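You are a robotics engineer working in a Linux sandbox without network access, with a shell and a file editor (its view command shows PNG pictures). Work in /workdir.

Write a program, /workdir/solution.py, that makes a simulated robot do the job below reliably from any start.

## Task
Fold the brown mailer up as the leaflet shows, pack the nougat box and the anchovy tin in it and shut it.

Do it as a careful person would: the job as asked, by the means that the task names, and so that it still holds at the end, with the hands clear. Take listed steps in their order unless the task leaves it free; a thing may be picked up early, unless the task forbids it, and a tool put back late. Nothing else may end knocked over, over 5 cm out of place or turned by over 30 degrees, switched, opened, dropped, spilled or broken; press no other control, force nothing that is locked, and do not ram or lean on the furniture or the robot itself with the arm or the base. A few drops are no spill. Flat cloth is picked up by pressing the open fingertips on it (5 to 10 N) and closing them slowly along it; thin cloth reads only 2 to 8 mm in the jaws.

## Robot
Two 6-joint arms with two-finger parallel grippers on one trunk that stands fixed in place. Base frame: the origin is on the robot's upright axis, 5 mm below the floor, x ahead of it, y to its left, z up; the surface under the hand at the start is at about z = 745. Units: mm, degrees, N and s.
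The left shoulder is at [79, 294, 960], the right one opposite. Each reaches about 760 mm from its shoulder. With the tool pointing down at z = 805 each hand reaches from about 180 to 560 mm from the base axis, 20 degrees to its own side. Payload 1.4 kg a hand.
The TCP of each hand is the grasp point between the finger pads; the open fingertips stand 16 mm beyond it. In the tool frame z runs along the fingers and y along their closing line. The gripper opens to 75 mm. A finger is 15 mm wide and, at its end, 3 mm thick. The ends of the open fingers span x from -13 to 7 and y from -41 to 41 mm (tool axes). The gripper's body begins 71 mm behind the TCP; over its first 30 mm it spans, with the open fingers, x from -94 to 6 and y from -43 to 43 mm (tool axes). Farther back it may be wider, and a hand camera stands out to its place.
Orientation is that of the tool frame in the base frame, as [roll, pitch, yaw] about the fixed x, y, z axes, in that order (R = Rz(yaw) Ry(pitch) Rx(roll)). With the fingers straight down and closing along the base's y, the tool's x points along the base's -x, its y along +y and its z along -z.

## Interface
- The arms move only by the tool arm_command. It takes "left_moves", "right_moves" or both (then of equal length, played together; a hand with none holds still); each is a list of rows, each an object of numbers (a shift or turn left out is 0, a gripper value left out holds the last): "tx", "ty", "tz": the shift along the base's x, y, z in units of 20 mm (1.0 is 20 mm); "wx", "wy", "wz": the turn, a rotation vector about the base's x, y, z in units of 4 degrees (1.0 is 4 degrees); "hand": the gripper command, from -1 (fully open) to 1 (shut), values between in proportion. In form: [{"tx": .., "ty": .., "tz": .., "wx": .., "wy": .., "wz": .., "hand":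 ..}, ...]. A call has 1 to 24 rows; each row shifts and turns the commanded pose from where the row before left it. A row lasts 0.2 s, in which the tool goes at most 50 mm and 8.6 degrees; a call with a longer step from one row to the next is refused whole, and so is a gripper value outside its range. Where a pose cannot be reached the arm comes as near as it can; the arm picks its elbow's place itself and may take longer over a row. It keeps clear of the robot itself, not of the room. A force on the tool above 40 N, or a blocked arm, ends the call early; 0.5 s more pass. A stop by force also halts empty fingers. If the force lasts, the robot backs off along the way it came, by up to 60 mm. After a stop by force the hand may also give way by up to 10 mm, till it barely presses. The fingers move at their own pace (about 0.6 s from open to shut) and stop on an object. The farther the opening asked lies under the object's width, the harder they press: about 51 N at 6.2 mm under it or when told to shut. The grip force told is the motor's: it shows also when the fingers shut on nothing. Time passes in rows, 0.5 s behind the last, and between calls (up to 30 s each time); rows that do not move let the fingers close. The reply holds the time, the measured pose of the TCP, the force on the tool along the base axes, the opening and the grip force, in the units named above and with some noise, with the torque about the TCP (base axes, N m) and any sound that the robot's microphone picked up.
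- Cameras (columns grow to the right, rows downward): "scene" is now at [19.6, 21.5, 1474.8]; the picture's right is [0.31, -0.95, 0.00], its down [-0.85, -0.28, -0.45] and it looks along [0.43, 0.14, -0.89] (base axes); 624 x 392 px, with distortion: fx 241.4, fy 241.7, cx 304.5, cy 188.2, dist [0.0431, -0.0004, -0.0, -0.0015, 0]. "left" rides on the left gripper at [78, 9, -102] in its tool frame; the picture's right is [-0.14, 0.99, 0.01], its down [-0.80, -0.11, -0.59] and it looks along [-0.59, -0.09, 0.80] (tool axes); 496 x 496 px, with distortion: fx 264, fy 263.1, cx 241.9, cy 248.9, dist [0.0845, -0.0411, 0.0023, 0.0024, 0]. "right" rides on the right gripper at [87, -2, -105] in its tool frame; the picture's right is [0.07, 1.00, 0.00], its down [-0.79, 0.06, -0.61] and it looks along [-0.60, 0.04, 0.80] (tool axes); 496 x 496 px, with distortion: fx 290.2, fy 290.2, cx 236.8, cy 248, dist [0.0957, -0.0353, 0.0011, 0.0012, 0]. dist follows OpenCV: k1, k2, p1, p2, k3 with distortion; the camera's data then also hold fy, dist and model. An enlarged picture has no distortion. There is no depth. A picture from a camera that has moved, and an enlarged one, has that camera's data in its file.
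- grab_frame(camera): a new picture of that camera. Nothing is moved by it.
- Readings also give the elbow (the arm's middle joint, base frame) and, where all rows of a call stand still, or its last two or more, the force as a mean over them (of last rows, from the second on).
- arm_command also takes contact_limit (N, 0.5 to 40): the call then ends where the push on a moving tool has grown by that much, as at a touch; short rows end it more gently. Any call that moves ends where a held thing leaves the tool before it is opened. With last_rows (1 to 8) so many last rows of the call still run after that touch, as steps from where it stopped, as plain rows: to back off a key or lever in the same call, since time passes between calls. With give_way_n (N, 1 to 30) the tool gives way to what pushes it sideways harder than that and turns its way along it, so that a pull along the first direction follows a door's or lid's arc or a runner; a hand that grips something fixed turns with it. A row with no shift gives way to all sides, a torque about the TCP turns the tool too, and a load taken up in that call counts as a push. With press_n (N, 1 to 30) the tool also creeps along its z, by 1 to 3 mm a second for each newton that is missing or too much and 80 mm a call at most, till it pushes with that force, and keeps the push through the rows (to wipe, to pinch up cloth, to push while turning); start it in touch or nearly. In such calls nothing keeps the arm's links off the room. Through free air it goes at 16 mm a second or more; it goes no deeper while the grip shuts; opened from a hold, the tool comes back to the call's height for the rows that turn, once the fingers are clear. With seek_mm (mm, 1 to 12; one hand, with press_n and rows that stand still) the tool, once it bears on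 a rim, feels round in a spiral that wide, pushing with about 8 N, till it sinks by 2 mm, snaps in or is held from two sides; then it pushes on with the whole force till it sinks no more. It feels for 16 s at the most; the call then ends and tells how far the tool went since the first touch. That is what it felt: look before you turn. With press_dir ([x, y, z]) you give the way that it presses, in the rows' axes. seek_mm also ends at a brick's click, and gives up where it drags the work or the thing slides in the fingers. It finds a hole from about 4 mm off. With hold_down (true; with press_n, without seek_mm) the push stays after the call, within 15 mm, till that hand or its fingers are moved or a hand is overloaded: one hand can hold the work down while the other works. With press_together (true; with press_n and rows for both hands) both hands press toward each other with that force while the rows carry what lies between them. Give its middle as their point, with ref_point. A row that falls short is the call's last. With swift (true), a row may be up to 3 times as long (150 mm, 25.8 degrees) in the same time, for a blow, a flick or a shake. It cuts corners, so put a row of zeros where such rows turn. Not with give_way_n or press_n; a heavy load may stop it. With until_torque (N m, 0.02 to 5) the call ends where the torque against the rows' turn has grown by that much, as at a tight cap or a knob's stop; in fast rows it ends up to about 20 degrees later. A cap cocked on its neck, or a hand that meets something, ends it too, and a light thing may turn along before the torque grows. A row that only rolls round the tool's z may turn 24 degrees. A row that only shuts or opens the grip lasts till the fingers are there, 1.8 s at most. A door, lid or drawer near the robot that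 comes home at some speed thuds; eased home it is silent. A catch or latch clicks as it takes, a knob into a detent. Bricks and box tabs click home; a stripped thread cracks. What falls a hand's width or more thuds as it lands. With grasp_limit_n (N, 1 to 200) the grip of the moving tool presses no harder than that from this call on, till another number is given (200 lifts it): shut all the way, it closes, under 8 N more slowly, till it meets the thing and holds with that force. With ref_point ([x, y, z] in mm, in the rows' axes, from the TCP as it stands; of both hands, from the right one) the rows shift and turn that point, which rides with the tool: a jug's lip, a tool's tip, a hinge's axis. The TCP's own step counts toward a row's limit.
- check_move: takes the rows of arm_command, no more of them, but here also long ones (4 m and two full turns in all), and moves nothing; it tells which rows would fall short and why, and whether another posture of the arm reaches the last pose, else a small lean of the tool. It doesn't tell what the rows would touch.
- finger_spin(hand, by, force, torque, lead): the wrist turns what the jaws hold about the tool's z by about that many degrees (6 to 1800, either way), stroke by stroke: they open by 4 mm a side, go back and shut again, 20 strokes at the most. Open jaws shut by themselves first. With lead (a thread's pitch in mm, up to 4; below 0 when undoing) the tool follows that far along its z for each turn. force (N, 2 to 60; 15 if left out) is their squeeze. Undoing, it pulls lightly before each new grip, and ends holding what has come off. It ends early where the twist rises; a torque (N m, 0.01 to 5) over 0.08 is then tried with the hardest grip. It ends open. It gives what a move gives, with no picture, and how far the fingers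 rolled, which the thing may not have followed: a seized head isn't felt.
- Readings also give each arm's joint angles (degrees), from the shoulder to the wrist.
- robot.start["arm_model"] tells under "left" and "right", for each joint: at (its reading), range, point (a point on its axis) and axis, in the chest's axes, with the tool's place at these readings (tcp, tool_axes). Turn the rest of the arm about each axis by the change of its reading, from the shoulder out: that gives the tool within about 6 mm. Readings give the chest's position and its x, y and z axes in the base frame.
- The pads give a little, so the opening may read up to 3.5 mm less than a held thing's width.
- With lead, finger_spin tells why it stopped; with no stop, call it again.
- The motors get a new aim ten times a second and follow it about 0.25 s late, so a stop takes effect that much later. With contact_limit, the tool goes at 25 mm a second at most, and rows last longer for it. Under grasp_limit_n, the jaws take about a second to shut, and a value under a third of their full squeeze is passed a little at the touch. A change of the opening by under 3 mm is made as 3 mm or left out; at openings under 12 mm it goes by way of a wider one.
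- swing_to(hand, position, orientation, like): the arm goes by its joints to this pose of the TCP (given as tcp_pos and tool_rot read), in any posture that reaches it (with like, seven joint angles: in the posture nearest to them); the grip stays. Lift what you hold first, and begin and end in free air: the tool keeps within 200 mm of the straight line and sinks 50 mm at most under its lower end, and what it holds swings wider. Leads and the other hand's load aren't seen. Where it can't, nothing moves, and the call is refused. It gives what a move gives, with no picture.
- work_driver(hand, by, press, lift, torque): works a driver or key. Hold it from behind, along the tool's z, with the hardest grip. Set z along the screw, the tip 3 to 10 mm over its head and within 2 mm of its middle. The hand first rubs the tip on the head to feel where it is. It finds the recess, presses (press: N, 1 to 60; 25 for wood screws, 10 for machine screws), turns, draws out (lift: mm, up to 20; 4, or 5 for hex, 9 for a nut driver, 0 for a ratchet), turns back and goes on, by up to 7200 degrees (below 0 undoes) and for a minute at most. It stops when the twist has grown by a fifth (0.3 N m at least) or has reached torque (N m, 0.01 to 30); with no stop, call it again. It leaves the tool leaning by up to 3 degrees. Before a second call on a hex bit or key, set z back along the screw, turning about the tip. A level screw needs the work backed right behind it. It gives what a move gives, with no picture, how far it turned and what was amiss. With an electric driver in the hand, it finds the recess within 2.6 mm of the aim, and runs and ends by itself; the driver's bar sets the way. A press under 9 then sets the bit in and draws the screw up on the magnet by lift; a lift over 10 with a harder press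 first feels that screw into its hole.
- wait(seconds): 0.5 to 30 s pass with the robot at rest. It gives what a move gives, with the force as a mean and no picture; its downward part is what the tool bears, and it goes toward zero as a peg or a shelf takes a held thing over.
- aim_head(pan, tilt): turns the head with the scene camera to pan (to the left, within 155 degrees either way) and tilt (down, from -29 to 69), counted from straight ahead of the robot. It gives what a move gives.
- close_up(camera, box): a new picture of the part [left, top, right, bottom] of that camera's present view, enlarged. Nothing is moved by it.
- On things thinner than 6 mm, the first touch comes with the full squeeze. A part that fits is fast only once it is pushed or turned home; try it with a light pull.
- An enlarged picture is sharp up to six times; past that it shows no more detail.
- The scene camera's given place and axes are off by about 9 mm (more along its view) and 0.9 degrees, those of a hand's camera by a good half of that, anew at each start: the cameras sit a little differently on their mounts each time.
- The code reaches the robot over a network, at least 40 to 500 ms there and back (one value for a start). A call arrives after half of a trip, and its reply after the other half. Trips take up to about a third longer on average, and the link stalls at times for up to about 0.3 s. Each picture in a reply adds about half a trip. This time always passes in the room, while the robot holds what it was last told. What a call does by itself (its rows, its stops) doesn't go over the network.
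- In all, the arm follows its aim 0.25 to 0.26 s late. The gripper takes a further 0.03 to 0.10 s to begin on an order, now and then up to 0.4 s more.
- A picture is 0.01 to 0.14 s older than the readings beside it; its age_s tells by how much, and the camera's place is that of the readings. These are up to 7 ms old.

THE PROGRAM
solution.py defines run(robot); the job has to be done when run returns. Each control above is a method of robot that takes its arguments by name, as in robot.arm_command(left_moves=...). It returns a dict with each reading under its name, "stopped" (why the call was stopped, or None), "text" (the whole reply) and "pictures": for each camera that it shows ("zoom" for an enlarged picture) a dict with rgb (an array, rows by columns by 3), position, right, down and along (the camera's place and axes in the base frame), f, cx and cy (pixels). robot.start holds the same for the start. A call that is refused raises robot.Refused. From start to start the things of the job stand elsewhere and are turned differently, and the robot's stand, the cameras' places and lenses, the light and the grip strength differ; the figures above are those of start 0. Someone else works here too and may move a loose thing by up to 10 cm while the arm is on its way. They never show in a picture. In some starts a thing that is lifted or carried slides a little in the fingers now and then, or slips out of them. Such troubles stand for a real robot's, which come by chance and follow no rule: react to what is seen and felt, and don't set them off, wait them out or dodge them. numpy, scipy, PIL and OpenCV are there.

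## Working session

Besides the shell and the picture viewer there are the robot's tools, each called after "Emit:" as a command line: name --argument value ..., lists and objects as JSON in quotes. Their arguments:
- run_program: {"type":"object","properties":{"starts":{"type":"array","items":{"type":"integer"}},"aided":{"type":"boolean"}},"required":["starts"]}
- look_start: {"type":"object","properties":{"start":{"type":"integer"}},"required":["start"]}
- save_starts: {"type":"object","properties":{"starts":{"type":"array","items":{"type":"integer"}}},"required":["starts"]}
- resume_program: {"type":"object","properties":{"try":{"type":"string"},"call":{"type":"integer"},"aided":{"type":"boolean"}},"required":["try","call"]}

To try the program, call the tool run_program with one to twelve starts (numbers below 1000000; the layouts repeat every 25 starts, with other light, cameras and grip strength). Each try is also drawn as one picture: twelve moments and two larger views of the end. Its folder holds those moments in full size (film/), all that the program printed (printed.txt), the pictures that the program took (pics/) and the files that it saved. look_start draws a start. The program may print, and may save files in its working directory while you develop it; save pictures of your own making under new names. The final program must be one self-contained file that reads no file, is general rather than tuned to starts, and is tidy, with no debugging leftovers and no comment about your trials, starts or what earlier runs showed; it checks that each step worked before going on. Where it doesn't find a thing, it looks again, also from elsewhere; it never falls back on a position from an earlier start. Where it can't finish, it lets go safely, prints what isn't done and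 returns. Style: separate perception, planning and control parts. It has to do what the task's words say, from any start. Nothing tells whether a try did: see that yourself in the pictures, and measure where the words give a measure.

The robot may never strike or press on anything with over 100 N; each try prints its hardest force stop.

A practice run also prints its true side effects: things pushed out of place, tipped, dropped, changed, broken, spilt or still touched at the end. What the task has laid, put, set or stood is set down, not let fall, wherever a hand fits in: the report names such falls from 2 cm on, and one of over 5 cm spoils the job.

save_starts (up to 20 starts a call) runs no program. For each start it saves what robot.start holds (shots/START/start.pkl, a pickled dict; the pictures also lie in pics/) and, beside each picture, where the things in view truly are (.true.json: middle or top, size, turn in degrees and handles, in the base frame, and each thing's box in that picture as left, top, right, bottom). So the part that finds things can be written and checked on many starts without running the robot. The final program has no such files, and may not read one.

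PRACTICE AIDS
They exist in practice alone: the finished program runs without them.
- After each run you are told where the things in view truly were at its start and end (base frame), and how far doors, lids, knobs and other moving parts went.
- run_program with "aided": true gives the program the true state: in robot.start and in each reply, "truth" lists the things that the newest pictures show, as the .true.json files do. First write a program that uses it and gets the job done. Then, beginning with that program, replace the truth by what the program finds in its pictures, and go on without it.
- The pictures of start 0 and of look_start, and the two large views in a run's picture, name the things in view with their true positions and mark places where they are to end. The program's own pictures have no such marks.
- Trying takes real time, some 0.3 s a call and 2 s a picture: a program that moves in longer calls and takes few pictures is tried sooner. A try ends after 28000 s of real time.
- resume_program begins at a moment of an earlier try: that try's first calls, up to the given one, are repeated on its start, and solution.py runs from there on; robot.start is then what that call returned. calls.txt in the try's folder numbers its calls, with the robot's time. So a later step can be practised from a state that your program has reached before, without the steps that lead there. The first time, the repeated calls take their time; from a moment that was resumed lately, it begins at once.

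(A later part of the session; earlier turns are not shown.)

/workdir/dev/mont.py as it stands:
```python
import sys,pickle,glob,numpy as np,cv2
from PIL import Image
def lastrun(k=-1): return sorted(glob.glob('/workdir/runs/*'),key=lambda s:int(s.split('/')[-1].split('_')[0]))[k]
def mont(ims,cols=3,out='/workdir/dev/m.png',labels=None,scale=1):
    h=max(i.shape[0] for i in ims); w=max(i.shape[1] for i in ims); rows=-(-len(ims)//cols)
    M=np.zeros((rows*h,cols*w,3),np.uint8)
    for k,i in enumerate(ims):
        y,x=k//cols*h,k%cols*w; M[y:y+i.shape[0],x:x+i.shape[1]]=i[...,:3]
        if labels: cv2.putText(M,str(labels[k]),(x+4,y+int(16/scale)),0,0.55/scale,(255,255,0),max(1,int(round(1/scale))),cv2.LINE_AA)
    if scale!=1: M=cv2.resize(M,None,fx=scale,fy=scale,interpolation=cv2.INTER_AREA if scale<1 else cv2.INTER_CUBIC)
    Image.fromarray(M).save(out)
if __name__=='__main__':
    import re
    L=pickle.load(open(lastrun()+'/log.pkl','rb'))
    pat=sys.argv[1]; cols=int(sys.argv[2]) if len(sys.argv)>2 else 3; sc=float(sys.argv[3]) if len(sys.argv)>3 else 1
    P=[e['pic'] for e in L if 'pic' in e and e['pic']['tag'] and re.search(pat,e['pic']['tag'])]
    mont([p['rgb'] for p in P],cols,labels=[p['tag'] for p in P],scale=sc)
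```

Emit:
resume_program --try "051_start16" --call 387 --aided true

```text
start 16: the program ran to its end; ended at 925 s after 144 calls; force stops 0; side effects: none; picture: runs/055_start16/film.png
truly, at the start (base frame, mm): brown mailer middle [385.0, -4.0, 736.0], turned -90.0 degrees; nougat box middle [308.0, -323.0, 743.0], turned 109.0 degrees; brown mailer inside top [389.0, -4.0, 738.0], turned -90.0 degrees; anchovy tin middle [465.0, 285.0, 745.0], turned 5.0 degrees; brown mailer right wall top middle [386.0, -162.0, 736.0], turned to -0.0 degrees (shut 90.0, open 0.0); brown mailer right inner wall middle [386.0, -195.0, 736.0], turned to 0.0 degrees (shut 90.0, open 0.0); brown mailer right outer wall middle [385.0, -128.0, 736.0], turned to -0.0 degrees (shut 90.0, open 0.0); brown mailer right front ear middle [302.0, -118.0, 736.0], turned to -0.0 degrees (shut 90.0, open 0.0); brown mailer right back ear middle [468.0, -117.0, 736.0], turned to -0.0 degrees (shut 90.0, open 0.0); brown mailer front wall middle [300.0, -5.0, 736.0], turned to 0.0 degrees (shut 90.0, open 0.0); brown mailer back wall middle [469.0, -4.0, 736.0], turned to -0.0 degrees (shut 90.0, open 0.0); brown mailer right lid wing middle [553.0, -108.0, 736.0], turned to 0.0 degrees (shut 90.0, open 0.0); steel barrel middle [381.0, 660.0, 782.0], turned -66.0 degrees; brown mailer lid middle [552.0, -3.0, 736.0], turned to -0.0 degrees (shut 90.0, open 0.0); mailer leaflet middle [501.0, -462.0, 867.0], turned -118.0 degrees; brown mailer left front ear middle [301.0, 109.0, 736.0], turned to -0.0 degrees (shut 90.0, open 0.0)
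truly, at the end (base frame, mm): brown mailer left front ear middle [315.0, -11.0, 765.0], turned to 89.5 degrees (shut 90.0, open 0.0); brown mailer front wall middle [405.0, -35.0, 766.0], turned to 89.4 degrees (shut 90.0, open 0.0); brown mailer tuck flap middle [405.0, -32.0, 765.0], turned to 88.1 degrees (shut 90.0, open 0.0); brown mailer left wall top middle [315.0, 20.0, 798.0], turned to 81.9 degrees (shut 90.0, open 0.0); brown mailer left lid wing middle [325.0, 21.0, 772.0], turned to 95.1 degrees (shut 90.0, open 0.0); brown mailer left inner wall middle [318.0, 20.0, 768.0], turned to 97.3 degrees (shut 90.0, open 0.0); brown mailer left outer wall middle [311.0, 20.0, 767.0], turned to 89.6 degrees (shut 90.0, open 0.0); mailer leaflet middle [501.0, -462.0, 867.0], turned -118.0 degrees; brown mailer lid middle [405.0, 20.0, 795.0], turned to 91.5 degrees (shut 90.0, open 0.0); brown mailer back wall middle [405.0, 73.0, 767.0], turned to 91.1 degrees (shut 90.0, open 0.0); brown mailer right front ear middle [495.0, -12.0, 765.0], turned to 89.5 degrees (shut 90.0, open 0.0); brown mailer right wall top middle [495.0, 19.0, 798.0], turned to 81.1 degrees (shut 90.0, open 0.0); brown mailer right lid wing middle [485.0, 20.0, 772.0], turned to 95.3 degrees (shut 90.0, open 0.0); steel barrel middle [381.0, 660.0, 782.0], turned -66.0 degrees; brown mailer right inner wall middle [492.0, 19.0, 768.0], turned to 98.7 degrees (shut 90.0, open 0.0); brown mailer right outer wall middle [498.0, 19.0, 767.0], turned to 89.6 degrees (shut 90.0, open 0.0)
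truly, parts that move: brown mailer right wall top turns from 90 (shut) to 0 (open) degrees: -0 at the start, -0 to 81.3 on the way, 81.1 at the end; brown mailer right inner wall turns from 90 (shut) to 0 (open) degrees: 0 at the start, 0 to 99.9 on the way, 98.7 at the end; brown mailer right outer wall turns from 90 (shut) to 0 (open) degrees: -0 at the start, -0 to 90.2 on the way, 89.6 at the end; brown mailer right front ear turns from 90 (shut) to 0 (open) degrees: -0 at the start, -0 to 89.5 on the way, 89.5 at the end; brown mailer right back ear turns from 90 (shut) to 0 (open) degrees: -0 at the start, -0 to 89.7 on the way, 89.5 at the end; brown mailer front wall turns from 90 (shut) to 0 (open) degrees: 0 at the start, 0 to 89.6 on the way, 89.4 at the end; brown mailer back wall turns from 90 (shut) to 0 (open) degrees: -0 at the start, -0 to 91.3 on the way, 91.1 at the end; brown mailer right lid wing turns from 90 (shut) to 0 (open) degrees: 0 at the start, -1.4 to 164.1 on the way, 95.3 at the end
```

```bash
cd /workdir; grep -E "^(wend|wing|pick|above|placed|home|shut|NOTE|EXC)" $(ls -d runs/*|tail -1)/out.txt; python3 dev/mont.py '^s_(packed|shut)' 2 1
```

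```text
wend #8 t672 l e[-1 3 -4] F[1 -1 -2] w0.0 | 403 40 -89 llw=164 l=-58 tf=-3
wingl #12 t683 l e[1 0 2] F[0 0 0] w0.0 | 403 40 -89 llw=95 l=-46
wend #24 t709 r e[-5 -3 -5] F[1 1 -2] w0.0 | 404 40 -89 l=-55 rlw=164
wingr #28 t720 l e[1 1 2] F[0 0 0] w30.0 | 404 40 -89 l=-46 rlw=95
picked #56 t790 r e[-2 -1 -3] F[0 0 0] w49.3 | 405 18 0 
above #64 t804 r e[0 1 0] F[1 -1 0] w49.3 | 405 18 0 
placed #71 t810 r e[0 3 1] F[1 -1 0] w49.3 | 405 18 0 
picked #76 t827 l e[0 1 2] F[0 0 0] w49.0 | 405 17 0 
above #84 t842 l e[2 -2 2] F[1 0 0] w49.0 | 405 17 0 
placed #91 t847 l e[-2 1 7] F[1 0 -3] w49.0 | 405 17 0 
home170 #131 t897 l e[1 -2 5] F[0 0 -2] w0.0 | 405 18 0 l=73 tf=102
home180 #133 t900 l e[0 -2 1] F[0 0 -3] w0.0 | 405 18 0 l=85 tf=94
home180 #135 t902 l e[-2 2 -6] F[0 0 -6] w0.0 | 405 19 0 l=92 tf=88
home180 #137 t905 l e[-3 2 -7] F[0  0 -10] w0.0 | 405 19 0 
shut #141 t924 l e[-1 -1 4] F[0 0 0] w0.0 | 405 19 0 
```

View /workdir/dev/m.png

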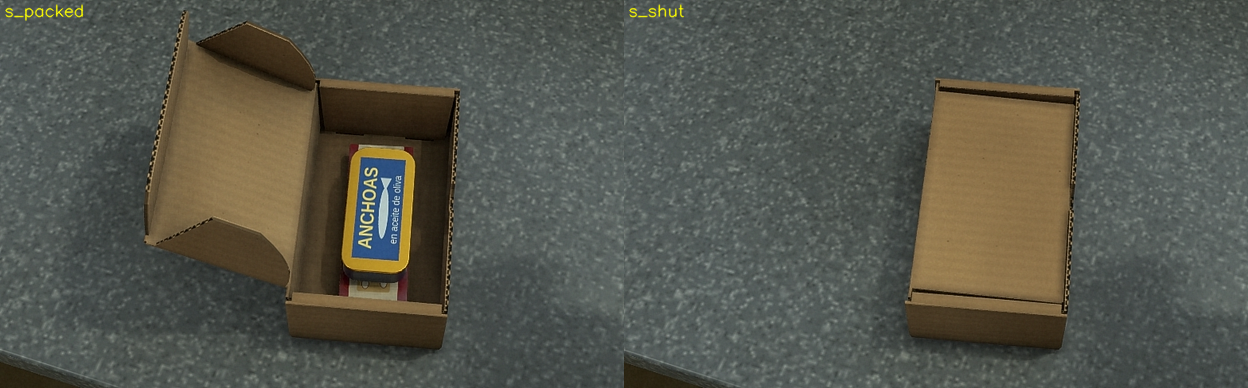

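```bash
cd /workdir && ls && ls src dev dev/exp && wc -l src/* && cat src/a_geometry.py
```

```text
dev
pics
runs
shots
solution.py
src
start0
dev:
all0.png
all1.png
an1.py
an2.py
an3.py
an4.py
an5.py
an6.py
an7.py
an8.py
b.sh
base0.py
blank.png
cal.pkl
calls.py
ctl0.py
dry.py
dry2.py
exp
flat0.py
geo.py
harness.py
kin0.py
leaf.png
m.png
mont.py
rect.py
summ.py
top.py
top2.py

dev/exp:
e1.py
e10.py
e11.py
e12.py
e2.py
e3.py
e4.py
e5.py
e6.py
e7.py
e8.py
e9.py
f1.py
f2.py
f3.py
f4.py
f5.py
f6.py
f7.py
f8.py
f9.py
g1.py
h1.py
h2.py
h3.py
h4.py
h5.py
h6.py

src:
a_geometry.py
c_planning.py
d_control.py
e_job.py
  235 src/a_geometry.py
  117 src/c_planning.py
  128 src/d_control.py
  290 src/e_job.py
  770 total
"""Folds the brown mailer, packs the nougat box and the anchovy tin in it and shuts it.

Lengths are in mm, angles in degrees, forces in N and torques in N m.
The parts are: geometry and models, perception, planning, control, and the job itself.
"""
from dataclasses import dataclass, field, replace

import cv2
import numpy as np
from scipy import ndimage
from scipy.optimize import least_squares
from scipy.spatial.transform import Rotation

# ======================================================================================
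# Geometry and models
# ======================================================================================

X, Y, Z = np.eye(3)
DOWN = np.diag([-1.0, 1.0, -1.0])
SIDE = {"left": 1, "right": -1}
OTHER = {"left": "right", "right": "left"}


def vec(*values):
    return np.array(values, float)


def unit(v):
    return np.asarray(v, float) / np.linalg.norm(v)


def sin(angle):
    return np.sin(np.radians(angle))


def cos(angle):
    return np.cos(np.radians(angle))


def atan2(y, x):
    return np.degrees(np.arctan2(y, x))


def wrap(angle, period=360):
    return (angle + period / 2) % period - period / 2


def heading(angle):
    return vec(cos(angle), sin(angle), 0)


def rot(vector):
    """The rotation matrix of a rotation vector."""
    return cv2.Rodrigues(np.radians(np.asarray(vector, float)))[0]


def rotvec(matrix):
    return np.degrees(Rotation.from_matrix(matrix).as_rotvec())


def tool_frame(along, closing):
    """The tool's axes for fingers that point along one direction and close along another."""
    return np.column_stack([np.cross(closing, along), closing, along])


# --- The arm: yaw, shoulder, elbow, wrist pitch, wrist swing, roll.

JOINT_LOW = vec(-140, -88, 20, -88, -88, -118)
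JOINT_HIGH = vec(140, 118, 175, 88, 88, 118)
JOINT_STIFFNESS = vec(80, 80, 80, 10, 10, 10)  # N m per radian
JOINT_FRICTION = vec(0.36, 1.2, 0.85, 0.65, 0.65, 0.53)  # how far a joint trails its command
JOINT_SAG = vec(0, 0.2, 0.2, 0, 0, 0)
FINGERTIP = vec(0, 0, 16)  # from the TCP, in tool axes


def shoulder(hand):
    return vec(60, 300 * SIDE[hand], 960)


def arm_chain(hand, q):
    """The TCP's place and axes, and each joint's place and axis."""
    links = ((Z, 0, vec(20, 0, 0)), (Y, 0, vec(0, 0, 264)), (Y, -90, vec(245, 0, 60)),
             (Y, -90, vec(0, 0, -74)), (X, 0, vec(0, 0, 0)), (Z, 0, vec(-44, 0, -166.3)))
    p, R, joints = shoulder(hand), np.eye(3), []
    for angle, (axis, zero, link) in zip(q, links):
        joints.append((p, R @ axis))
        R = R @ rot(axis * (angle + zero))
        p = p + R @ link
    return p, R @ DOWN, joints


def forward(hand, q):
    return arm_chain(hand, q)[:2]


def inverse(hand, p, R):
    wrist = p - R @ vec(44, 0, 166.3) - shoulder(hand)
    yaw = atan2(wrist[1], wrist[0])
    back = rot(-yaw * Z)
    m = back @ R @ DOWN
    pitch, roll = atan2(m[0, 2], m[2, 2]), atan2(m[1, 0], m[1, 1])
    swing = atan2(-m[1, 2], np.hypot(m[1, 0], m[1, 1]))
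    out, _, up = back @ wrist + rot(pitch * Y) @ vec(0, 0, 74) - vec(20, 0, 0)
    upper, fore = 264, np.hypot(245, 60)
    bend = np.degrees(np.arccos(np.clip((out**2 + up**2 - upper**2 - fore**2) / (2 * upper * fore), -1, 1)))
    lift = atan2(out, up) - atan2(fore * sin(bend), upper + fore * cos(bend))
    elbow = bend + atan2(60, 245)
    return vec(yaw, lift, elbow, pitch + 180 - lift - elbow, swing, roll)


def jacobian(hand, q):
    """Its transpose turns a force and torque at the fingertips into joint torques."""
    p, R, joints = arm_chain(hand, q)
    tip = p + R @ FINGERTIP
    return np.array([np.r_[np.cross(axis, tip - at) / 1000, axis] for at, axis in joints]).T


@dataclass
class ArmModel:
    """Where the fingertips truly are for given motor readings."""
    hand: str
    offsets: np.ndarray = field(default_factory=lambda: np.zeros(6))
    shift: np.ndarray = field(default_factory=lambda: np.zeros(3))
    flex: np.ndarray = field(default_factory=lambda: np.zeros(4))

    def joint_error(self, q):
        pitch = q[1] + q[2] + q[3]
        wrist = sin(pitch) * (74 + 90 * cos(q[4]))
        fore = 479 * sin(q[1] + q[2] - 13.8) + wrist
        weight = vec((792 * sin(q[1]) + fore) / 1000, fore / 500, wrist / 160, cos(pitch) * sin(q[4]))
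        return self.offsets + np.r_[0, self.flex * weight, 0]

    def pose(self, q):
        p, R = forward(self.hand, q + self.joint_error(q))
        return p + self.shift + R @ FINGERTIP, R

    def joints(self, p, R, margin=1.5):
        """The readings that put the fingertips there, or None if that is out of reach."""
        true = inverse(self.hand, p - self.shift - R @ FINGERTIP, R)
        q = true - self.offsets
        for _ in range(2):
            q = true - self.joint_error(q)
        within = np.all(q > JOINT_LOW + margin) and np.all(q < JOINT_HIGH - margin)
        return q if within and np.linalg.norm(self.pose(q)[0] - p) < 1 else None


# --- The mailer. In the flat blank x runs along the box and y toward the lid.

CARD = 3.0


@dataclass
class Panel:
    parent: str
    crease: np.ndarray  # a point on the crease that joins it to its parent
    outward: np.ndarray
    outline: np.ndarray

    @property
    def axis(self):
        return np.cross(self.outward, Z)


def mailer_panels():
    def panel(parent, crease, outward, outline, mirror=(1, 1)):
        flip = vec(*mirror, 1)
        points = np.array([(x, y, 0.0) for x, y in outline]) * flip
        return Panel(parent, vec(*crease, 0) * flip, outward * flip, points[::mirror[0] * mirror[1]])

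    def both_x(half):
        return half + [(-x, y) for x, y in reversed(half) if x]

    def both_y(half):
        return half + [(x, -y) for x, y in reversed(half)]

    notch = [(11 * cos(a), 115 - 11 * sin(a)) for a in (0, 30, 60, 90)]
    corner = [(53.1 + 24 * cos(a), 250.3 + 24 * sin(a)) for a in (0, 22.5, 45, 67.5, 90)]
    ear = [(90, 57.2), (136, 57.2), (139, 61), (139, 97.3), (115, 111.1), (90, 113.2)]
    wing = [(81.7, 117.9), (89.7, 119.2), (96, 121.8), (107, 128.8), (116, 137.7), (124, 147.9),
            (133.2, 162), (133.2, 195.1), (81.7, 212.5)]
    inner = both_y([(161, -51), (219, -48.3), (219, -38.5), (221.7, -37.2), (221.7, -20), (219, -18.2)])
    panels = {
        "base": panel(None, (0, 0), Y, both_x([(93.2, -54), (93.2, 54)])),
        "front wall": panel("base", (0, 54), Y, both_x([(90, 54), (90, 115)] + notch), (1, -1)),
        "back wall": panel("base", (0, 54), Y, both_x([(90, 54), (90, 115)])),
        "lid": panel("back wall", (0, 115), Y, both_x([(81.7, 115), (81.7, 219.7)])),
        "tuck": panel("lid", (0, 219.7), Y, both_x([(77.1, 219.7)] + corner)),
    }
    for side in SIDE:
        mirror = (-SIDE[side], 1)
        panels.update({
            f"{side} front ear": panel("front wall", (90, 85), X, ear, (mirror[0], -1)),
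            f"{side} back ear": panel("back wall", (90, 85), X, ear, mirror),
            f"{side} outer wall": panel("base", (93.2, 0), X, both_y([(93.2, -55.3), (154.3, -55.3)]), mirror),
            f"{side} wall top": panel(f"{side} outer wall", (154.3, 0), X, both_y([(154.3, -51.2), (161, -51)]), mirror),
            f"{side} inner wall": panel(f"{side} wall top", (161, 0), X, inner, mirror),
            f"{side} lid wing": panel("lid", (81.7, 165), X, wing, mirror),
        })
    return panels


PANELS = mailer_panels()


@dataclass
class Mailer:
    """The middle of the base panel, its turn on the table and the angle of every crease."""
    centre: np.ndarray
    yaw: float
    angles: dict = field(default_factory=lambda: dict.fromkeys(PANELS, 0.0))

    @property
    def axes(self):
        return rot(self.yaw * Z)

    def at(self, *point):
        return self.centre + self.axes @ point

    def folded(self, angles):
        return replace(self, angles={**self.angles, **angles})

    def placement(self, name):
        """The turn and shift that take a panel from the flat blank to where it is."""
        panel = PANELS[name]
        if panel.parent is None:
            return self.axes, self.centre
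        R, t = self.placement(panel.parent)
        turned = R @ rot(panel.axis * self.angles[name])
        return turned, t + (R - turned) @ panel.crease

    def outline(self, name):
        R, t = self.placement(name)
        return PANELS[name].outline @ R.T + t
```

```bash
cd /workdir && cat src/c_planning.py src/d_control.py
```

```text
# ======================================================================================
# Planning
# ======================================================================================

class Trouble(Exception):
    """A step could not be done or did not work."""


@dataclass
class Way:
    """A waypoint of the point midway between the fingertips. What is None stays as it was."""
    p: np.ndarray = None
    R: np.ndarray = None
    force: np.ndarray = None  # what the hand is to exert there
    torque: np.ndarray = None
    width: float = None
    speed: float = 25  # mm a row
    turn: float = 6  # degrees a row
    rows: int = 1
    by_joints: bool = False

    def back(self, distance, **changes):
        return replace(self, p=self.p - distance * self.R[:, 2], **changes)

    def above(self, height, **changes):
        return replace(self, p=self.p + height * Z, **changes)


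SLACK = dict(force=np.zeros(3), torque=np.zeros(3))
READY = {"left": vec(290, 350, 950), "right": vec(290, -240, 950)}


@dataclass
class Grip:
    """A hold on a panel's two faces: where the fingertips lie and point in the flat blank."""
    panel: str
    point: tuple
    direction: float
    face: int  # 1 if the tool's y points out of the panel's inner face, else -1

    def way(self, mailer, **details):
        R, t = mailer.placement(self.panel)
        return Way(R @ vec(*self.point, 0) + t, R @ tool_frame(heading(self.direction), self.face * Z), **details)

    def path(self, first, last, force=None, torque=None, start=SLACK, step=5):
        """Carries the panel from one state of the mailer to another while the load changes evenly."""
        turn = wrap(last.yaw - first.yaw)
        change = {name: last.angles[name] - angle for name, angle in first.angles.items()}
        count = int(max(abs(turn), np.linalg.norm(last.centre - first.centre) / 3, *map(abs, change.values())) / step) + 1
        load = dict(force=np.zeros(3) if force is None else force, torque=np.zeros(3) if torque is None else torque)
        ways = []
        for t in np.arange(1, count + 1) / count:
            state = Mailer(first.centre + t * (last.centre - first.centre), first.yaw + t * turn,
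                           {name: angle + t * change[name] for name, angle in first.angles.items()})
            ways.append(self.way(state, **{key: start[key] + t * (load[key] - start[key]) for key in load}))
        return ways


@dataclass
class Push:
    """A fingertip that turns a panel about its crease by pushing on its outer face."""
    hinge: np.ndarray
    axis: np.ndarray
    lever: np.ndarray  # from the hinge to the fingertip while the panel lies flat

    @classmethod
    def on(cls, mailer, name, point):
        panel = PANELS[name]
        R, t = mailer.placement(panel.parent)
        tip = vec(*point, -CARD / 2 - 2.5)
        hinge = panel.crease + panel.axis * ((tip - panel.crease) @ panel.axis)
        return cls(R @ hinge + t, R @ panel.axis, R @ (tip - hinge))

    def at(self, angle):
        return self.hinge + rot(self.axis * angle) @ self.lever

    def onward(self, angle):
        return unit(np.cross(self.axis, self.at(angle) - self.hinge))

    def frame(self, angle):
        """The directions along the arc, away from the hinge and along the crease."""
        return np.column_stack([self.onward(angle), unit(self.at(angle) - self.hinge), self.axis])

    def lag(self, p, angle):
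        now = self.angle_of(p)
        return (self.at(now) - p) @ self.frame(now) + np.radians(angle - now) * np.linalg.norm(self.lever) * X

    def angle_of(self, p):
        return 90 + atan2((p - self.hinge) @ self.onward(90), (p - self.hinge) @ self.onward(0))


@dataclass
class Span:
    """Open jaws across a flat flap: one finger presses behind its crease, the other takes its edge."""
    pivot: np.ndarray
    outward: np.ndarray
    upright: np.ndarray
    depth: float

    @classmethod
    def across(cls, mailer, name, along=0.0):
        panel = PANELS[name]
        outward = mailer.axes @ panel.outward
        closing = outward * np.sign(outward[1])
        pivot = mailer.at(*(panel.crease - 7 * panel.outward + along * panel.axis + CARD / 2 * Z))
        return cls(pivot, outward, rot(-10 * closing) @ tool_frame(-Z, closing), max((panel.outline - panel.crease) @ panel.outward))

    def way(self, lean, opening, press=0.0, edge_press=0.0, **details):
        turn = rot(np.cross(self.outward, Z) * lean)
        half = turn @ self.outward * opening / 2
        return Way(self.pivot + half, turn @ self.upright, force=-(press + edge_press) * Z,
                   torque=np.cross(half / 1000, (press - edge_press) * Z), **details)

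    def swing(self, first, last, opening, press, step=4.5):
        return [self.way(lean, opening, press) for lean in np.linspace(first, last, int(abs(last - first) / step) + 2)[1:]]


# ======================================================================================
# Control
# ======================================================================================

class Arm:
    """Turns waypoints into command rows that allow for the joints' friction and softness."""

    def __init__(self, body, hand):
        self.body, self.hand, self.model = body, hand, ArmModel(hand)
        self.width = body.readings[f"{hand}_grip_width"]
        self.start_from(*self.read_pose())

    def start_from(self, p, R):
        self.command = (p, R)
        self.aim = inverse(self.hand, p, R)
        self.trend, self.load = np.zeros(6), np.zeros(6)

    def read_pose(self):
        readings = self.body.readings
        return (vec(*readings[f"{self.hand}_tcp_pos"]),
                Rotation.from_euler("xyz", readings[f"{self.hand}_tool_rot"], degrees=True).as_matrix())

    @property
    def joints(self):
        return inverse(self.hand, *self.read_pose())

    @property
    def opening(self):
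        return self.body.readings[f"{self.hand}_grip_width"]

    @property
    def here(self):
        return Way(*self.model.pose(self.joints))

    @property
    def goal(self):
        return Way(*self.model.pose(self.aim))

    @property
    def loaded(self):
        return dict(force=self.load[:3], torque=self.load[3:])

    def reach(self, p, R):
        q = self.model.joints(p, R)
        if q is None:
            raise Trouble(f"the {self.hand} hand cannot reach {np.round(p)}")
        return q

    def samples(self, ways):
        """Joint angles, load and opening for each row along the waypoints."""
        samples = []
        (p0, R0), q0, load0, width0 = self.model.pose(self.aim), self.aim, self.load, self.width
        for way in ways:
            p, R = p0 if way.p is None else way.p, R0 if way.R is None else way.R
            load = np.r_[load0[:3] if way.force is None else way.force, load0[3:] if way.torque is None else way.torque]
            width = width0 if way.width is None else way.width
            q, turn = self.reach(p, R), rotvec(R @ R0.T)
            count = max(way.rows, np.linalg.norm(p - p0) / way.speed, np.linalg.norm(turn) / way.turn,
                        way.by_joints * np.linalg.norm(q - q0) / 7)
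            count = int(np.ceil(count))
            for t in np.arange(1, count + 1) / count:
                between = q0 + t * (q - q0) if way.by_joints else self.reach(p0 + t * (p - p0), rot(t * turn) @ R0)
                samples.append((between, load0 + t * (load - load0), width0 + t * (width - width0)))
            p0, R0, q0, load0, width0 = p, R, q, load, width
        return samples

    def row(self, q, load, width):
        self.trend = np.clip(self.trend + (q - self.aim) / 0.12, -1, 1)
        self.aim, self.load, self.width = q, load, width
        lead = JOINT_FRICTION * self.trend - JOINT_SAG + np.degrees(jacobian(self.hand, q).T @ load / JOINT_STIFFNESS)
        p, R = forward(self.hand, np.clip(q + lead, JOINT_LOW + 0.7, JOINT_HIGH - 0.7))
        shift, turn = p - self.command[0], rotvec(R @ self.command[1].T)
        share = 1 / max(1, np.linalg.norm(shift) / 49, np.linalg.norm(turn) / 8.4)
        shift, turn = share * shift, share * turn
        self.command = (self.command[0] + shift, rot(turn) @ self.command[1])
        values = (*shift / 20, *turn / 4, np.clip(1 - width / 37.5, -1, 1))
        return dict(zip(("tx", "ty", "tz", "wx", "wy", "wz", "hand"), map(float, values)))

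    def move(self, *ways, **options):
        self.body.move({self: ways}, **options)

    def follow(self, ways, most=6, **options):
        """Goes from waypoint to waypoint, and pushes harder the more the hand lags behind."""
        effort = np.zeros(3)
        for way in ways:
            lag = self.goal.p - self.here.p
            effort = np.clip(effort + np.clip(0.15 * (lag - np.clip(lag, -1, 1)), -1.5, 1.5), -most, most)
            self.move(replace(way, force=way.force + effort), **options)


class Body:
    """The robot: its latest readings and its two arms."""

    def __init__(self, robot):
        self.robot, self.readings = robot, robot.start
        self.arms = {hand: Arm(self, hand) for hand in SIDE}

    def call(self, control, **arguments):
        try:
            reply = getattr(self.robot, control)(**arguments)
        except self.robot.Refused as refusal:
            raise Trouble(f"{control} was refused: {refusal}") from None
        if "left_tcp_pos" in reply:
            self.readings = reply
        return reply

    def wait(self, seconds):
        self.call("wait", seconds=seconds)

    def move(self, plans, **options):
        """Plays the waypoints of one arm or of both together."""
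        samples = {arm: arm.samples(ways) for arm, ways in plans.items()}
        length = max(map(len, samples.values()))
        for first in range(0, length, 24):
            rows = {f"{arm.hand}_moves": [arm.row(*s[min(i, len(s) - 1)]) for i in range(first, min(length, first + 24))]
                    for arm, s in samples.items()}
            reply = self.call("arm_command", **rows, **options)
            if reply["stopped"]:
                for arm in plans:
                    arm.start_from(*arm.read_pose())
                raise Trouble(f"the move was stopped: {reply['stopped']}")

    def home(self, arm):
        """Swings to the ready pose, which also makes the commanded pose known exactly."""
        self.call("swing_to", hand=arm.hand, position=READY[arm.hand].tolist(), orientation=[180, 0, 180])
        arm.start_from(READY[arm.hand], DOWN)
```

```bash
cd /workdir && cat src/e_job.py
```

```text
# ======================================================================================
# The job
# ======================================================================================

CREASE_SET = 0.58  # a crease that is held bent for some seconds keeps this share of the bend


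class Job:
    def __init__(self, robot):
        self.body = Body(robot)
        self.left, self.right = self.body.arms["left"], self.body.arms["right"]
        self.mailer = None

    # --- Basic moves

    def travel(self, arm, way, height=150):
        """Waypoints through free air to a pose, passing over the work at this height or more."""
        level = self.mailer.centre[2] + height
        start = arm.goal
        return [start.above(max(0, level - start.p[2]), speed=35),
                way.above(max(0, level - way.p[2]), speed=40, by_joints=True), replace(way, speed=30)]

    def rest(self, *arms):
        self.body.move({arm: self.travel(arm, Way(READY[arm.hand], DOWN), 200) for arm in arms})

    def press(self, arm, way, force=20):
        arm.move(*self.travel(arm, way.above(15)), replace(way, speed=6), Way(force=-force * Z, rows=4))

    def lift_off(self, arm):
        arm.move(Way(rows=4, **SLACK), arm.goal.above(15, speed=8))

    def take(self, arm, grip, opening=55, approach=45):
        """Closes the jaws on a panel's faces."""
        way = grip.way(self.mailer, width=opening, **SLACK)
        arm.move(way.back(approach), replace(way, speed=12), Way(width=0, rows=5), Way(rows=3), grasp_limit_n=35)
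        if not 0.8 < arm.opening < 9:
            raise Trouble(f"the jaws missed the {grip.panel}")

    def carry(self, arm, grip, state, **load):
        state = self.mailer.folded(state) if isinstance(state, dict) else state
        arm.move(*grip.path(self.mailer, state, start=arm.loaded, **load))
        self.mailer = state

    def let_go(self, arm, opening=40, retreat=45):
        arm.move(Way(rows=3, **SLACK), Way(width=opening, rows=3), Way(), arm.goal.back(retreat, speed=15))

    def pry_up(self, arm, name, goal, along=0.0):
        """Raises a flat flap off the table by rocking the spanning jaws about the finger at its crease."""
        span = Span.across(self.mailer, name, along)
        down = span.way(-3, 75, width=75)
        angle = self.mailer.angles[name]
        arm.move(*self.travel(arm, down.above(12 + span.depth * sin(angle))), Way(), replace(down, speed=4),
                 span.way(-3, 75, 22, 3, rows=3), Way())
        while angle < goal:
            arm.move(span.way(-3, span.depth * cos(angle) + 4, 24, 3 if angle < 5 else 0, width=0), Way(rows=8), grasp_limit_n=12)
            opening = arm.opening
            stroke = min(13 + 1.2 * angle, 55)
            arm.move(*span.swing(-3, stroke, opening, 24, stroke / 16))
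            self.body.wait(4)
            self.note(f"stroke {opening} {self.body.readings[arm.hand+'_grip_force']}", arm, 1)
            slipped = arm.opening < opening - 15
            arm.move(span.way(stroke, 72, 16, width=72, rows=3), Way())
            if slipped:
                break
            angle += 0.9 * (CREASE_SET * (angle + stroke + 3) - angle)
            arm.move(*span.swing(stroke, -3, 72, 16))
        arm.move(Way(rows=3, **SLACK), arm.goal.back(8, speed=4), arm.goal.back(65, speed=20))
        self.mailer.angles[name] = angle

    def push_round(self, arm, push, goal, tool=None, dwell=6, most=22):
        """Pushes a panel round to an angle, as hard as it takes, and holds it there for the crease to set."""
        effort, ahead = np.zeros(3), push.angle_of(arm.goal.p)
        for _ in range(50):
            angle = push.angle_of(arm.here.p)
            lag = push.lag(arm.here.p, ahead)
            effort = np.clip(effort + np.clip(0.17 * (lag - np.clip(lag, -1, 1) * (0, 1.5, 1.5)), -1.5, 1.5), -3, (most, 3, 3))
            ahead = min(ahead + 12, angle + 20, goal)
            arm.move(Way(push.at(ahead), tool and tool(ahead), push.frame(ahead) @ effort, rows=2))
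            angle > 125 and self.trace(f"{angle:.0f}/{effort[0]:.0f}")
            dwell -= angle > goal - 5 or effort[0] == most
            if dwell < 0:
                break
        self.note("pushed", arm, 1)
        rest = CREASE_SET * angle
        arm.move(*[Way(push.at(a), tool and tool(a), max(0, a - rest) / (angle - rest) * push.frame(a) @ effort)
                   for a in np.linspace(angle, rest - 8, 10)])

    # --- The folds

    def push_front_wall(self):
        arm, axes = self.right, self.mailer.axes
        push = Push.on(self.mailer, "front wall", (-30, -102))

        def tool(angle):
            return axes @ rot(np.interp(angle, (60, 150), (58, 28)) * X) @ rot(-22 * Y) @ DOWN

        outside = Way(self.mailer.at(-30, -135, 0), tool(0), width=0)
        arm.move(*self.travel(arm, outside.above(25), 120), replace(outside, speed=5),
                 Way(self.mailer.at(-30, -104, 0), force=-1.5 * Z, speed=5), Way(push.at(15), speed=4, **SLACK))
        self.push_round(arm, push, 162, tool, most=14)
        arm.move(arm.goal.back(60))

    def hold_base(self, arm, point, lean, pitch=20):
        self.press(arm, Way(self.mailer.at(*point, CARD / 2), rot(-SIDE[arm.hand] * lean * X) @ rot(-pitch * Y) @ DOWN, width=0), 24)

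    def lift_lid(self):
        arm = self.left
        self.mailer.angles["tuck"] += 10
        grip = Grip("tuck", (0, 247), -60, -1)
        arm.move(*self.travel(arm, grip.way(self.mailer).back(45), 70))
        self.take(arm, grip, 45)
        for wall, lid, tuck, pull, pause in ((8, 2, 33, 6, 0), (45, 15, 5, 7, 3), (80, 15, -15, 7, 5), (48, 8, -8, 0, 0)):
            along = self.mailer.axes @ vec(0, cos(wall + lid + 15), sin(wall + lid + 15))
            self.carry(arm, grip, {"back wall": wall, "lid": lid, "tuck": tuck}, force=pull * along)
            if pause:
                self.body.wait(pause)
        self.let_go(arm, retreat=75)

    def push_back_wall(self):
        arm, axes = self.left, self.mailer.axes
        push = Push.on(self.mailer, "back wall", (-10, 102))
        start = Way(push.at(max(45, self.mailer.angles["back wall"] - 10)) + 15 * axes[:, 1], axes @ rot(-58 * X) @ rot(-22 * Y) @ DOWN, width=0)
        behind = replace(start, p=self.mailer.at(-10, 260, 60))
        over = behind.above(110, R=rot(25 * axes[:, 0]) @ start.R)
        arm.move(*self.travel(arm, over, 230), behind, replace(start, speed=15))
        self.push_round(arm, push, 162, dwell=7, most=17)
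        arm.move(behind, over)

    def shift(self, goal):
        """Slides the mailer over the table by its front wall."""
        arm = self.left
        self.mailer.angles["front wall"] += 4
        grip = Grip("front wall", (-25, -85), 80, 1)
        arm.move(*self.travel(arm, grip.way(self.mailer, width=50).back(60), 210))
        self.take(arm, grip)
        self.carry(arm, grip, replace(goal, angles=self.mailer.angles))
        self.let_go(arm)

    def fold_ear(self, side, end):
        arm, name = self.body.arms[side], f"{side} {end} ear"
        push = Push.on(self.mailer, name, (-126 * SIDE[side], 60 if end == "back" else -60))

        def tool(angle):
            return rot(25 * unit(np.cross(push.onward(max(angle, 90)), Z))) @ rot(75 * SIDE[side] * Z) @ DOWN

        first = self.mailer.angles[name] - 30
        arm.move(*self.travel(arm, Way(push.at(first), tool(first), width=0).back(70), 120), Way(push.at(first), speed=12))
        self.push_round(arm, push, 146, tool, dwell=5, most=6)
        arm.move(arm.goal.back(75, speed=15))

    def clamp_side(self, arm, y, z, force):
        """Closes the jaws astride the hand's own side of the box."""
        way = Way(self.mailer.at(-90.5 * SIDE[arm.hand], y, z), self.mailer.axes @ rot(90 * Z) @ rot(-30 * Y) @ DOWN)
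        arm.move(*self.travel(arm, way.above(75 - z, width=45)), Way(), replace(way, speed=12), Way(width=22, rows=2),
                 Way(width=0, rows=6), Way(rows=4), grasp_limit_n=force)
        return way

    def set_wall(self, arm, end, goal=88):
        """Turns a long wall by its ear."""
        way = self.clamp_side(arm, 28 if end == "back" else -15, 16, 20)
        panel = PANELS[f"{end} wall"]
        hinge, axis = self.mailer.at(*panel.crease), self.mailer.axes @ panel.axis
        turns = [rot(axis * angle) for angle in np.linspace(0, goal - self.mailer.angles[f"{end} wall"], 10)]
        arm.move(*[Way(hinge + turn @ (way.p - hinge), turn @ way.R) for turn in turns], Way(rows=8))
        self.note("turned", arm, 1)
        self.let_go(arm, 30, 70)

    def roll_side(self, side):
        arm, mailer = self.body.arms[side], self.mailer
        holder = self.body.arms[OTHER[side]]
        out = mailer.axes @ PANELS[f"{side} outer wall"].outward
        axis = np.cross(out, Z)

        def outer_finger(u, z, lean, width=0, inward=0, down=0, torque=0, **details):
            turn = rot(-lean * axis)
            return Way(mailer.centre + u * out + z * Z - turn @ out * width / 2, turn @ rot((mailer.yaw + 90) * Z) @ rot(-22 * Y) @ DOWN,
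                       -inward * out - down * Z, torque * axis, width, **{"speed": 5, "turn": 4, **details})

        def polar(radius, angle, force=0):
            return outer_finger(93.2 + radius * cos(angle), radius * sin(angle), 58, 0, force * sin(angle), -force * cos(angle), speed=8)

        flat = self.mailer.angles[f"{side} outer wall"] < 30
        held = self.clamp_side(holder, 8, 12, 35)
        self.note("clamped", holder, 1)
        if flat:
            self.body.move({holder: [held.above(34, speed=5)], arm: self.travel(arm, polar(155, 4), 120)})
            arm.move(polar(105, 6))
        holder.move(replace(held, speed=5), Way(force=-8 * Z, rows=3))
        if flat:
            arm.move(polar(102, 15, 0.5), polar(93, 40, 1), polar(82, 65, 1.5), polar(74, 84, 1.5), Way(rows=15), polar(74, 50))
        else:
            arm.move(*self.travel(arm, polar(110, 20), 120))
        arm.move(polar(48, 35), polar(48, 65, 0.5), polar(48, 82, 1.5))
        self.note("outer", arm, 2)
        arm.follow([outer_finger(104, 47, 58, width, 1) for width in (15, 24, 32, 39, 46)], grasp_limit_n=40)
        arm.follow([outer_finger(103, 48, lean, 46, 0, 2 * cos(lean), 0.04) for lean in (48, 38, 28, 18, 8, 0)])
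        self.note("over", arm, 1)
        arm.follow([outer_finger(98, z, 0, 46, 0.5, 3, 0.04) for z in (42, 35, 28, 21, 18)])
        self.note("down", arm, 1)
        arm.follow([outer_finger(96, 17, 0, width, 1) for width in (38, 30, 22, 15)])
        self.note("shut", arm, 1)
        arm.move(Way(width=0), Way(rows=12))
        self.note("squeezed", arm, 1)
        self.let_go(arm, 30, 70)
        self.note("free", arm, 1)
        self.let_go(holder, 30, 80)

    def fold_wing(self, side, goal=149):
        arm, name = self.body.arms[side], f"{side} lid wing"
        lid = self.mailer.angles["lid"]

        def finger(wing, give, force=0.0):
            """The wing's edge rides on the finger's flank until it is upright; then the tip wipes it down."""
            turn, shift = self.mailer.folded({name: wing, "lid": lid + give}).placement(name)
            lean = np.interp(wing, (30, 90), (50, 6))
            R = self.mailer.axes @ rot(90 * Z) @ rot(-40 * Y) @ rot(-lean * SIDE[side] * X) @ DOWN
            if wing <= 90:
                p = turn @ vec(-SIDE[side] * 132, 160, 0) + shift + R @ vec(0, 9 * SIDE[side], np.interp(wing, (50, 90), (24, 18)))
            else:
                p = turn @ vec(-SIDE[side] * 118, 158, -4) + shift
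            return Way(p, R, force * turn[:, 2], width=0, speed=8)

        under = finger(-12, 0)
        arm.move(*self.travel(arm, replace(under, p=under.p - 40 * SIDE[side] * self.mailer.axes[:, 0]), 200), under)
        arm.move(finger(25, 11, 0.5), finger(45, 14, 1), finger(65, 13, 1.5))
        self.note("w65", arm, 1)
        arm.move(finger(90, 6, 2), finger(110, 0, 2.5), finger(130, -8, 2.5), finger(goal, -19, 2.5), Way(rows=20))
        self.note("wend", arm, 1)
        arm.move(finger(140, -18, 1.5), finger(115, -6, 0.5), finger(92, 0), finger(70, 0), finger(70, 0).back(60))

    def fold_tuck(self, goal=120):
        arm = self.left
        grip = Grip("tuck", (0, 247), -60, -1)
        arm.move(*self.travel(arm, grip.way(self.mailer, width=45).back(45), 200))
        self.take(arm, grip, 45)
        wall = self.mailer.angles["back wall"]
        self.carry(arm, grip, {"lid": 108 - goal - wall, "tuck": goal})
        self.body.wait(5)
        self.note("tucked", arm, 2)
        self.carry(arm, grip, {"lid": 30 - wall, "tuck": CREASE_SET * goal})
        self.let_go(arm, 30, 60)

    def pack(self, arm, centre, yaw, height):
        table = self.mailer.centre[2] - CARD / 2
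        pick = Way(vec(*centre[:2], table + 5), rot(wrap(yaw, 180) * Z) @ rot(-15 * Y) @ DOWN, width=75)
        arm.move(*self.travel(arm, pick.above(40), 200), Way(rows=2), replace(pick, speed=8), Way(width=0), Way(rows=8), grasp_limit_n=10)
        self.note("picked", arm, 1)
        width = arm.opening
        place = Way(self.mailer.at(2, -2, CARD / 2 + height + 4), self.mailer.axes @ rot(-15 * Y) @ DOWN)
        arm.move(*[replace(way, speed=18) for way in self.travel(arm, place.above(80 - height), 205)], Way(rows=2),
                 place.above(14, speed=9))
        arm.follow([place.above(z, **SLACK) for z in (14, 13, 12, 11)])
        self.note("above", arm, 1)
        arm.follow([place.above(z, **SLACK) for z in (7, 3, 0, -2, -2, -2)])
        self.note("placed", arm, 1)
        self.let_go(arm, width + 12, 80)

    def shut(self):
        left, right, mailer = self.left, self.right, self.mailer
        wall, tuck = mailer.angles["back wall"], mailer.angles["tuck"]

        def on_lid(rise, force=0.0, radius=65):
            turn, shift = mailer.folded({"lid": rise - wall}).placement("lid")
            R = mailer.axes @ rot(-np.interp(rise, (60, 130), (58, 32)) * X) @ rot(-22 * Y) @ DOWN
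            return Way(turn @ vec(0, 115 + radius, -4) + shift, R, force * turn[:, 2], width=0, speed=5)

        def on_tuck(rise, bend, force=0.0):
            turn, shift = mailer.folded({"lid": rise - wall, "tuck": bend}).placement("tuck")
            return Way(turn @ vec(0, 252, -4) + shift, mailer.axes @ rot(58 * X) @ rot(-22 * Y) @ DOWN, force * turn[:, 2], width=0, speed=5)

        first = on_lid(wall + mailer.angles["lid"] - 15, radius=85)
        stop = Way(mailer.at(0, -60, 45), mailer.axes @ rot(58 * X) @ rot(-22 * Y) @ DOWN, width=0, speed=5)
        self.body.move({left: [*self.travel(left, replace(first, p=first.p + 45 * mailer.axes[:, 1]), 200), first],
                        right: [*self.travel(right, stop.back(25)), stop]})
        for rise in (45, 65, 85, 105, 120, 138):
            left.move(on_lid(rise, 1, np.interp(rise, (45, 138), (85, 65))), Way(rows=3))
            self.note(f"lid{rise}", left, 1)
        right.move(stop.back(70, speed=15), replace(on_tuck(138, tuck - 25).back(30), speed=15))
        for bend in (tuck, 85, 100, 112):
            right.move(on_tuck(138, bend, (bend - tuck) / 20), Way())
            self.note(f"tuck{bend:.0f}", right, 1)
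        for rise in (145, 152, 159):
            self.body.move({left: [on_lid(rise, 2), Way()], right: [on_tuck(rise, 112, 2), Way()]})
            self.note(f"both{rise}", right, 1)
        right.move(on_tuck(159, 80), on_tuck(159, 80).back(40))
        self.note("in", left, 3)
        for rise, force in ((170, 2), (180, 3), (180, 6), (180, 10)):
            left.move(on_lid(rise, force), Way(rows=8))
            self.note(f"home{rise}", left, 1)
        left.move(Way(rows=4, **SLACK), on_lid(165), on_lid(165).back(60))
```

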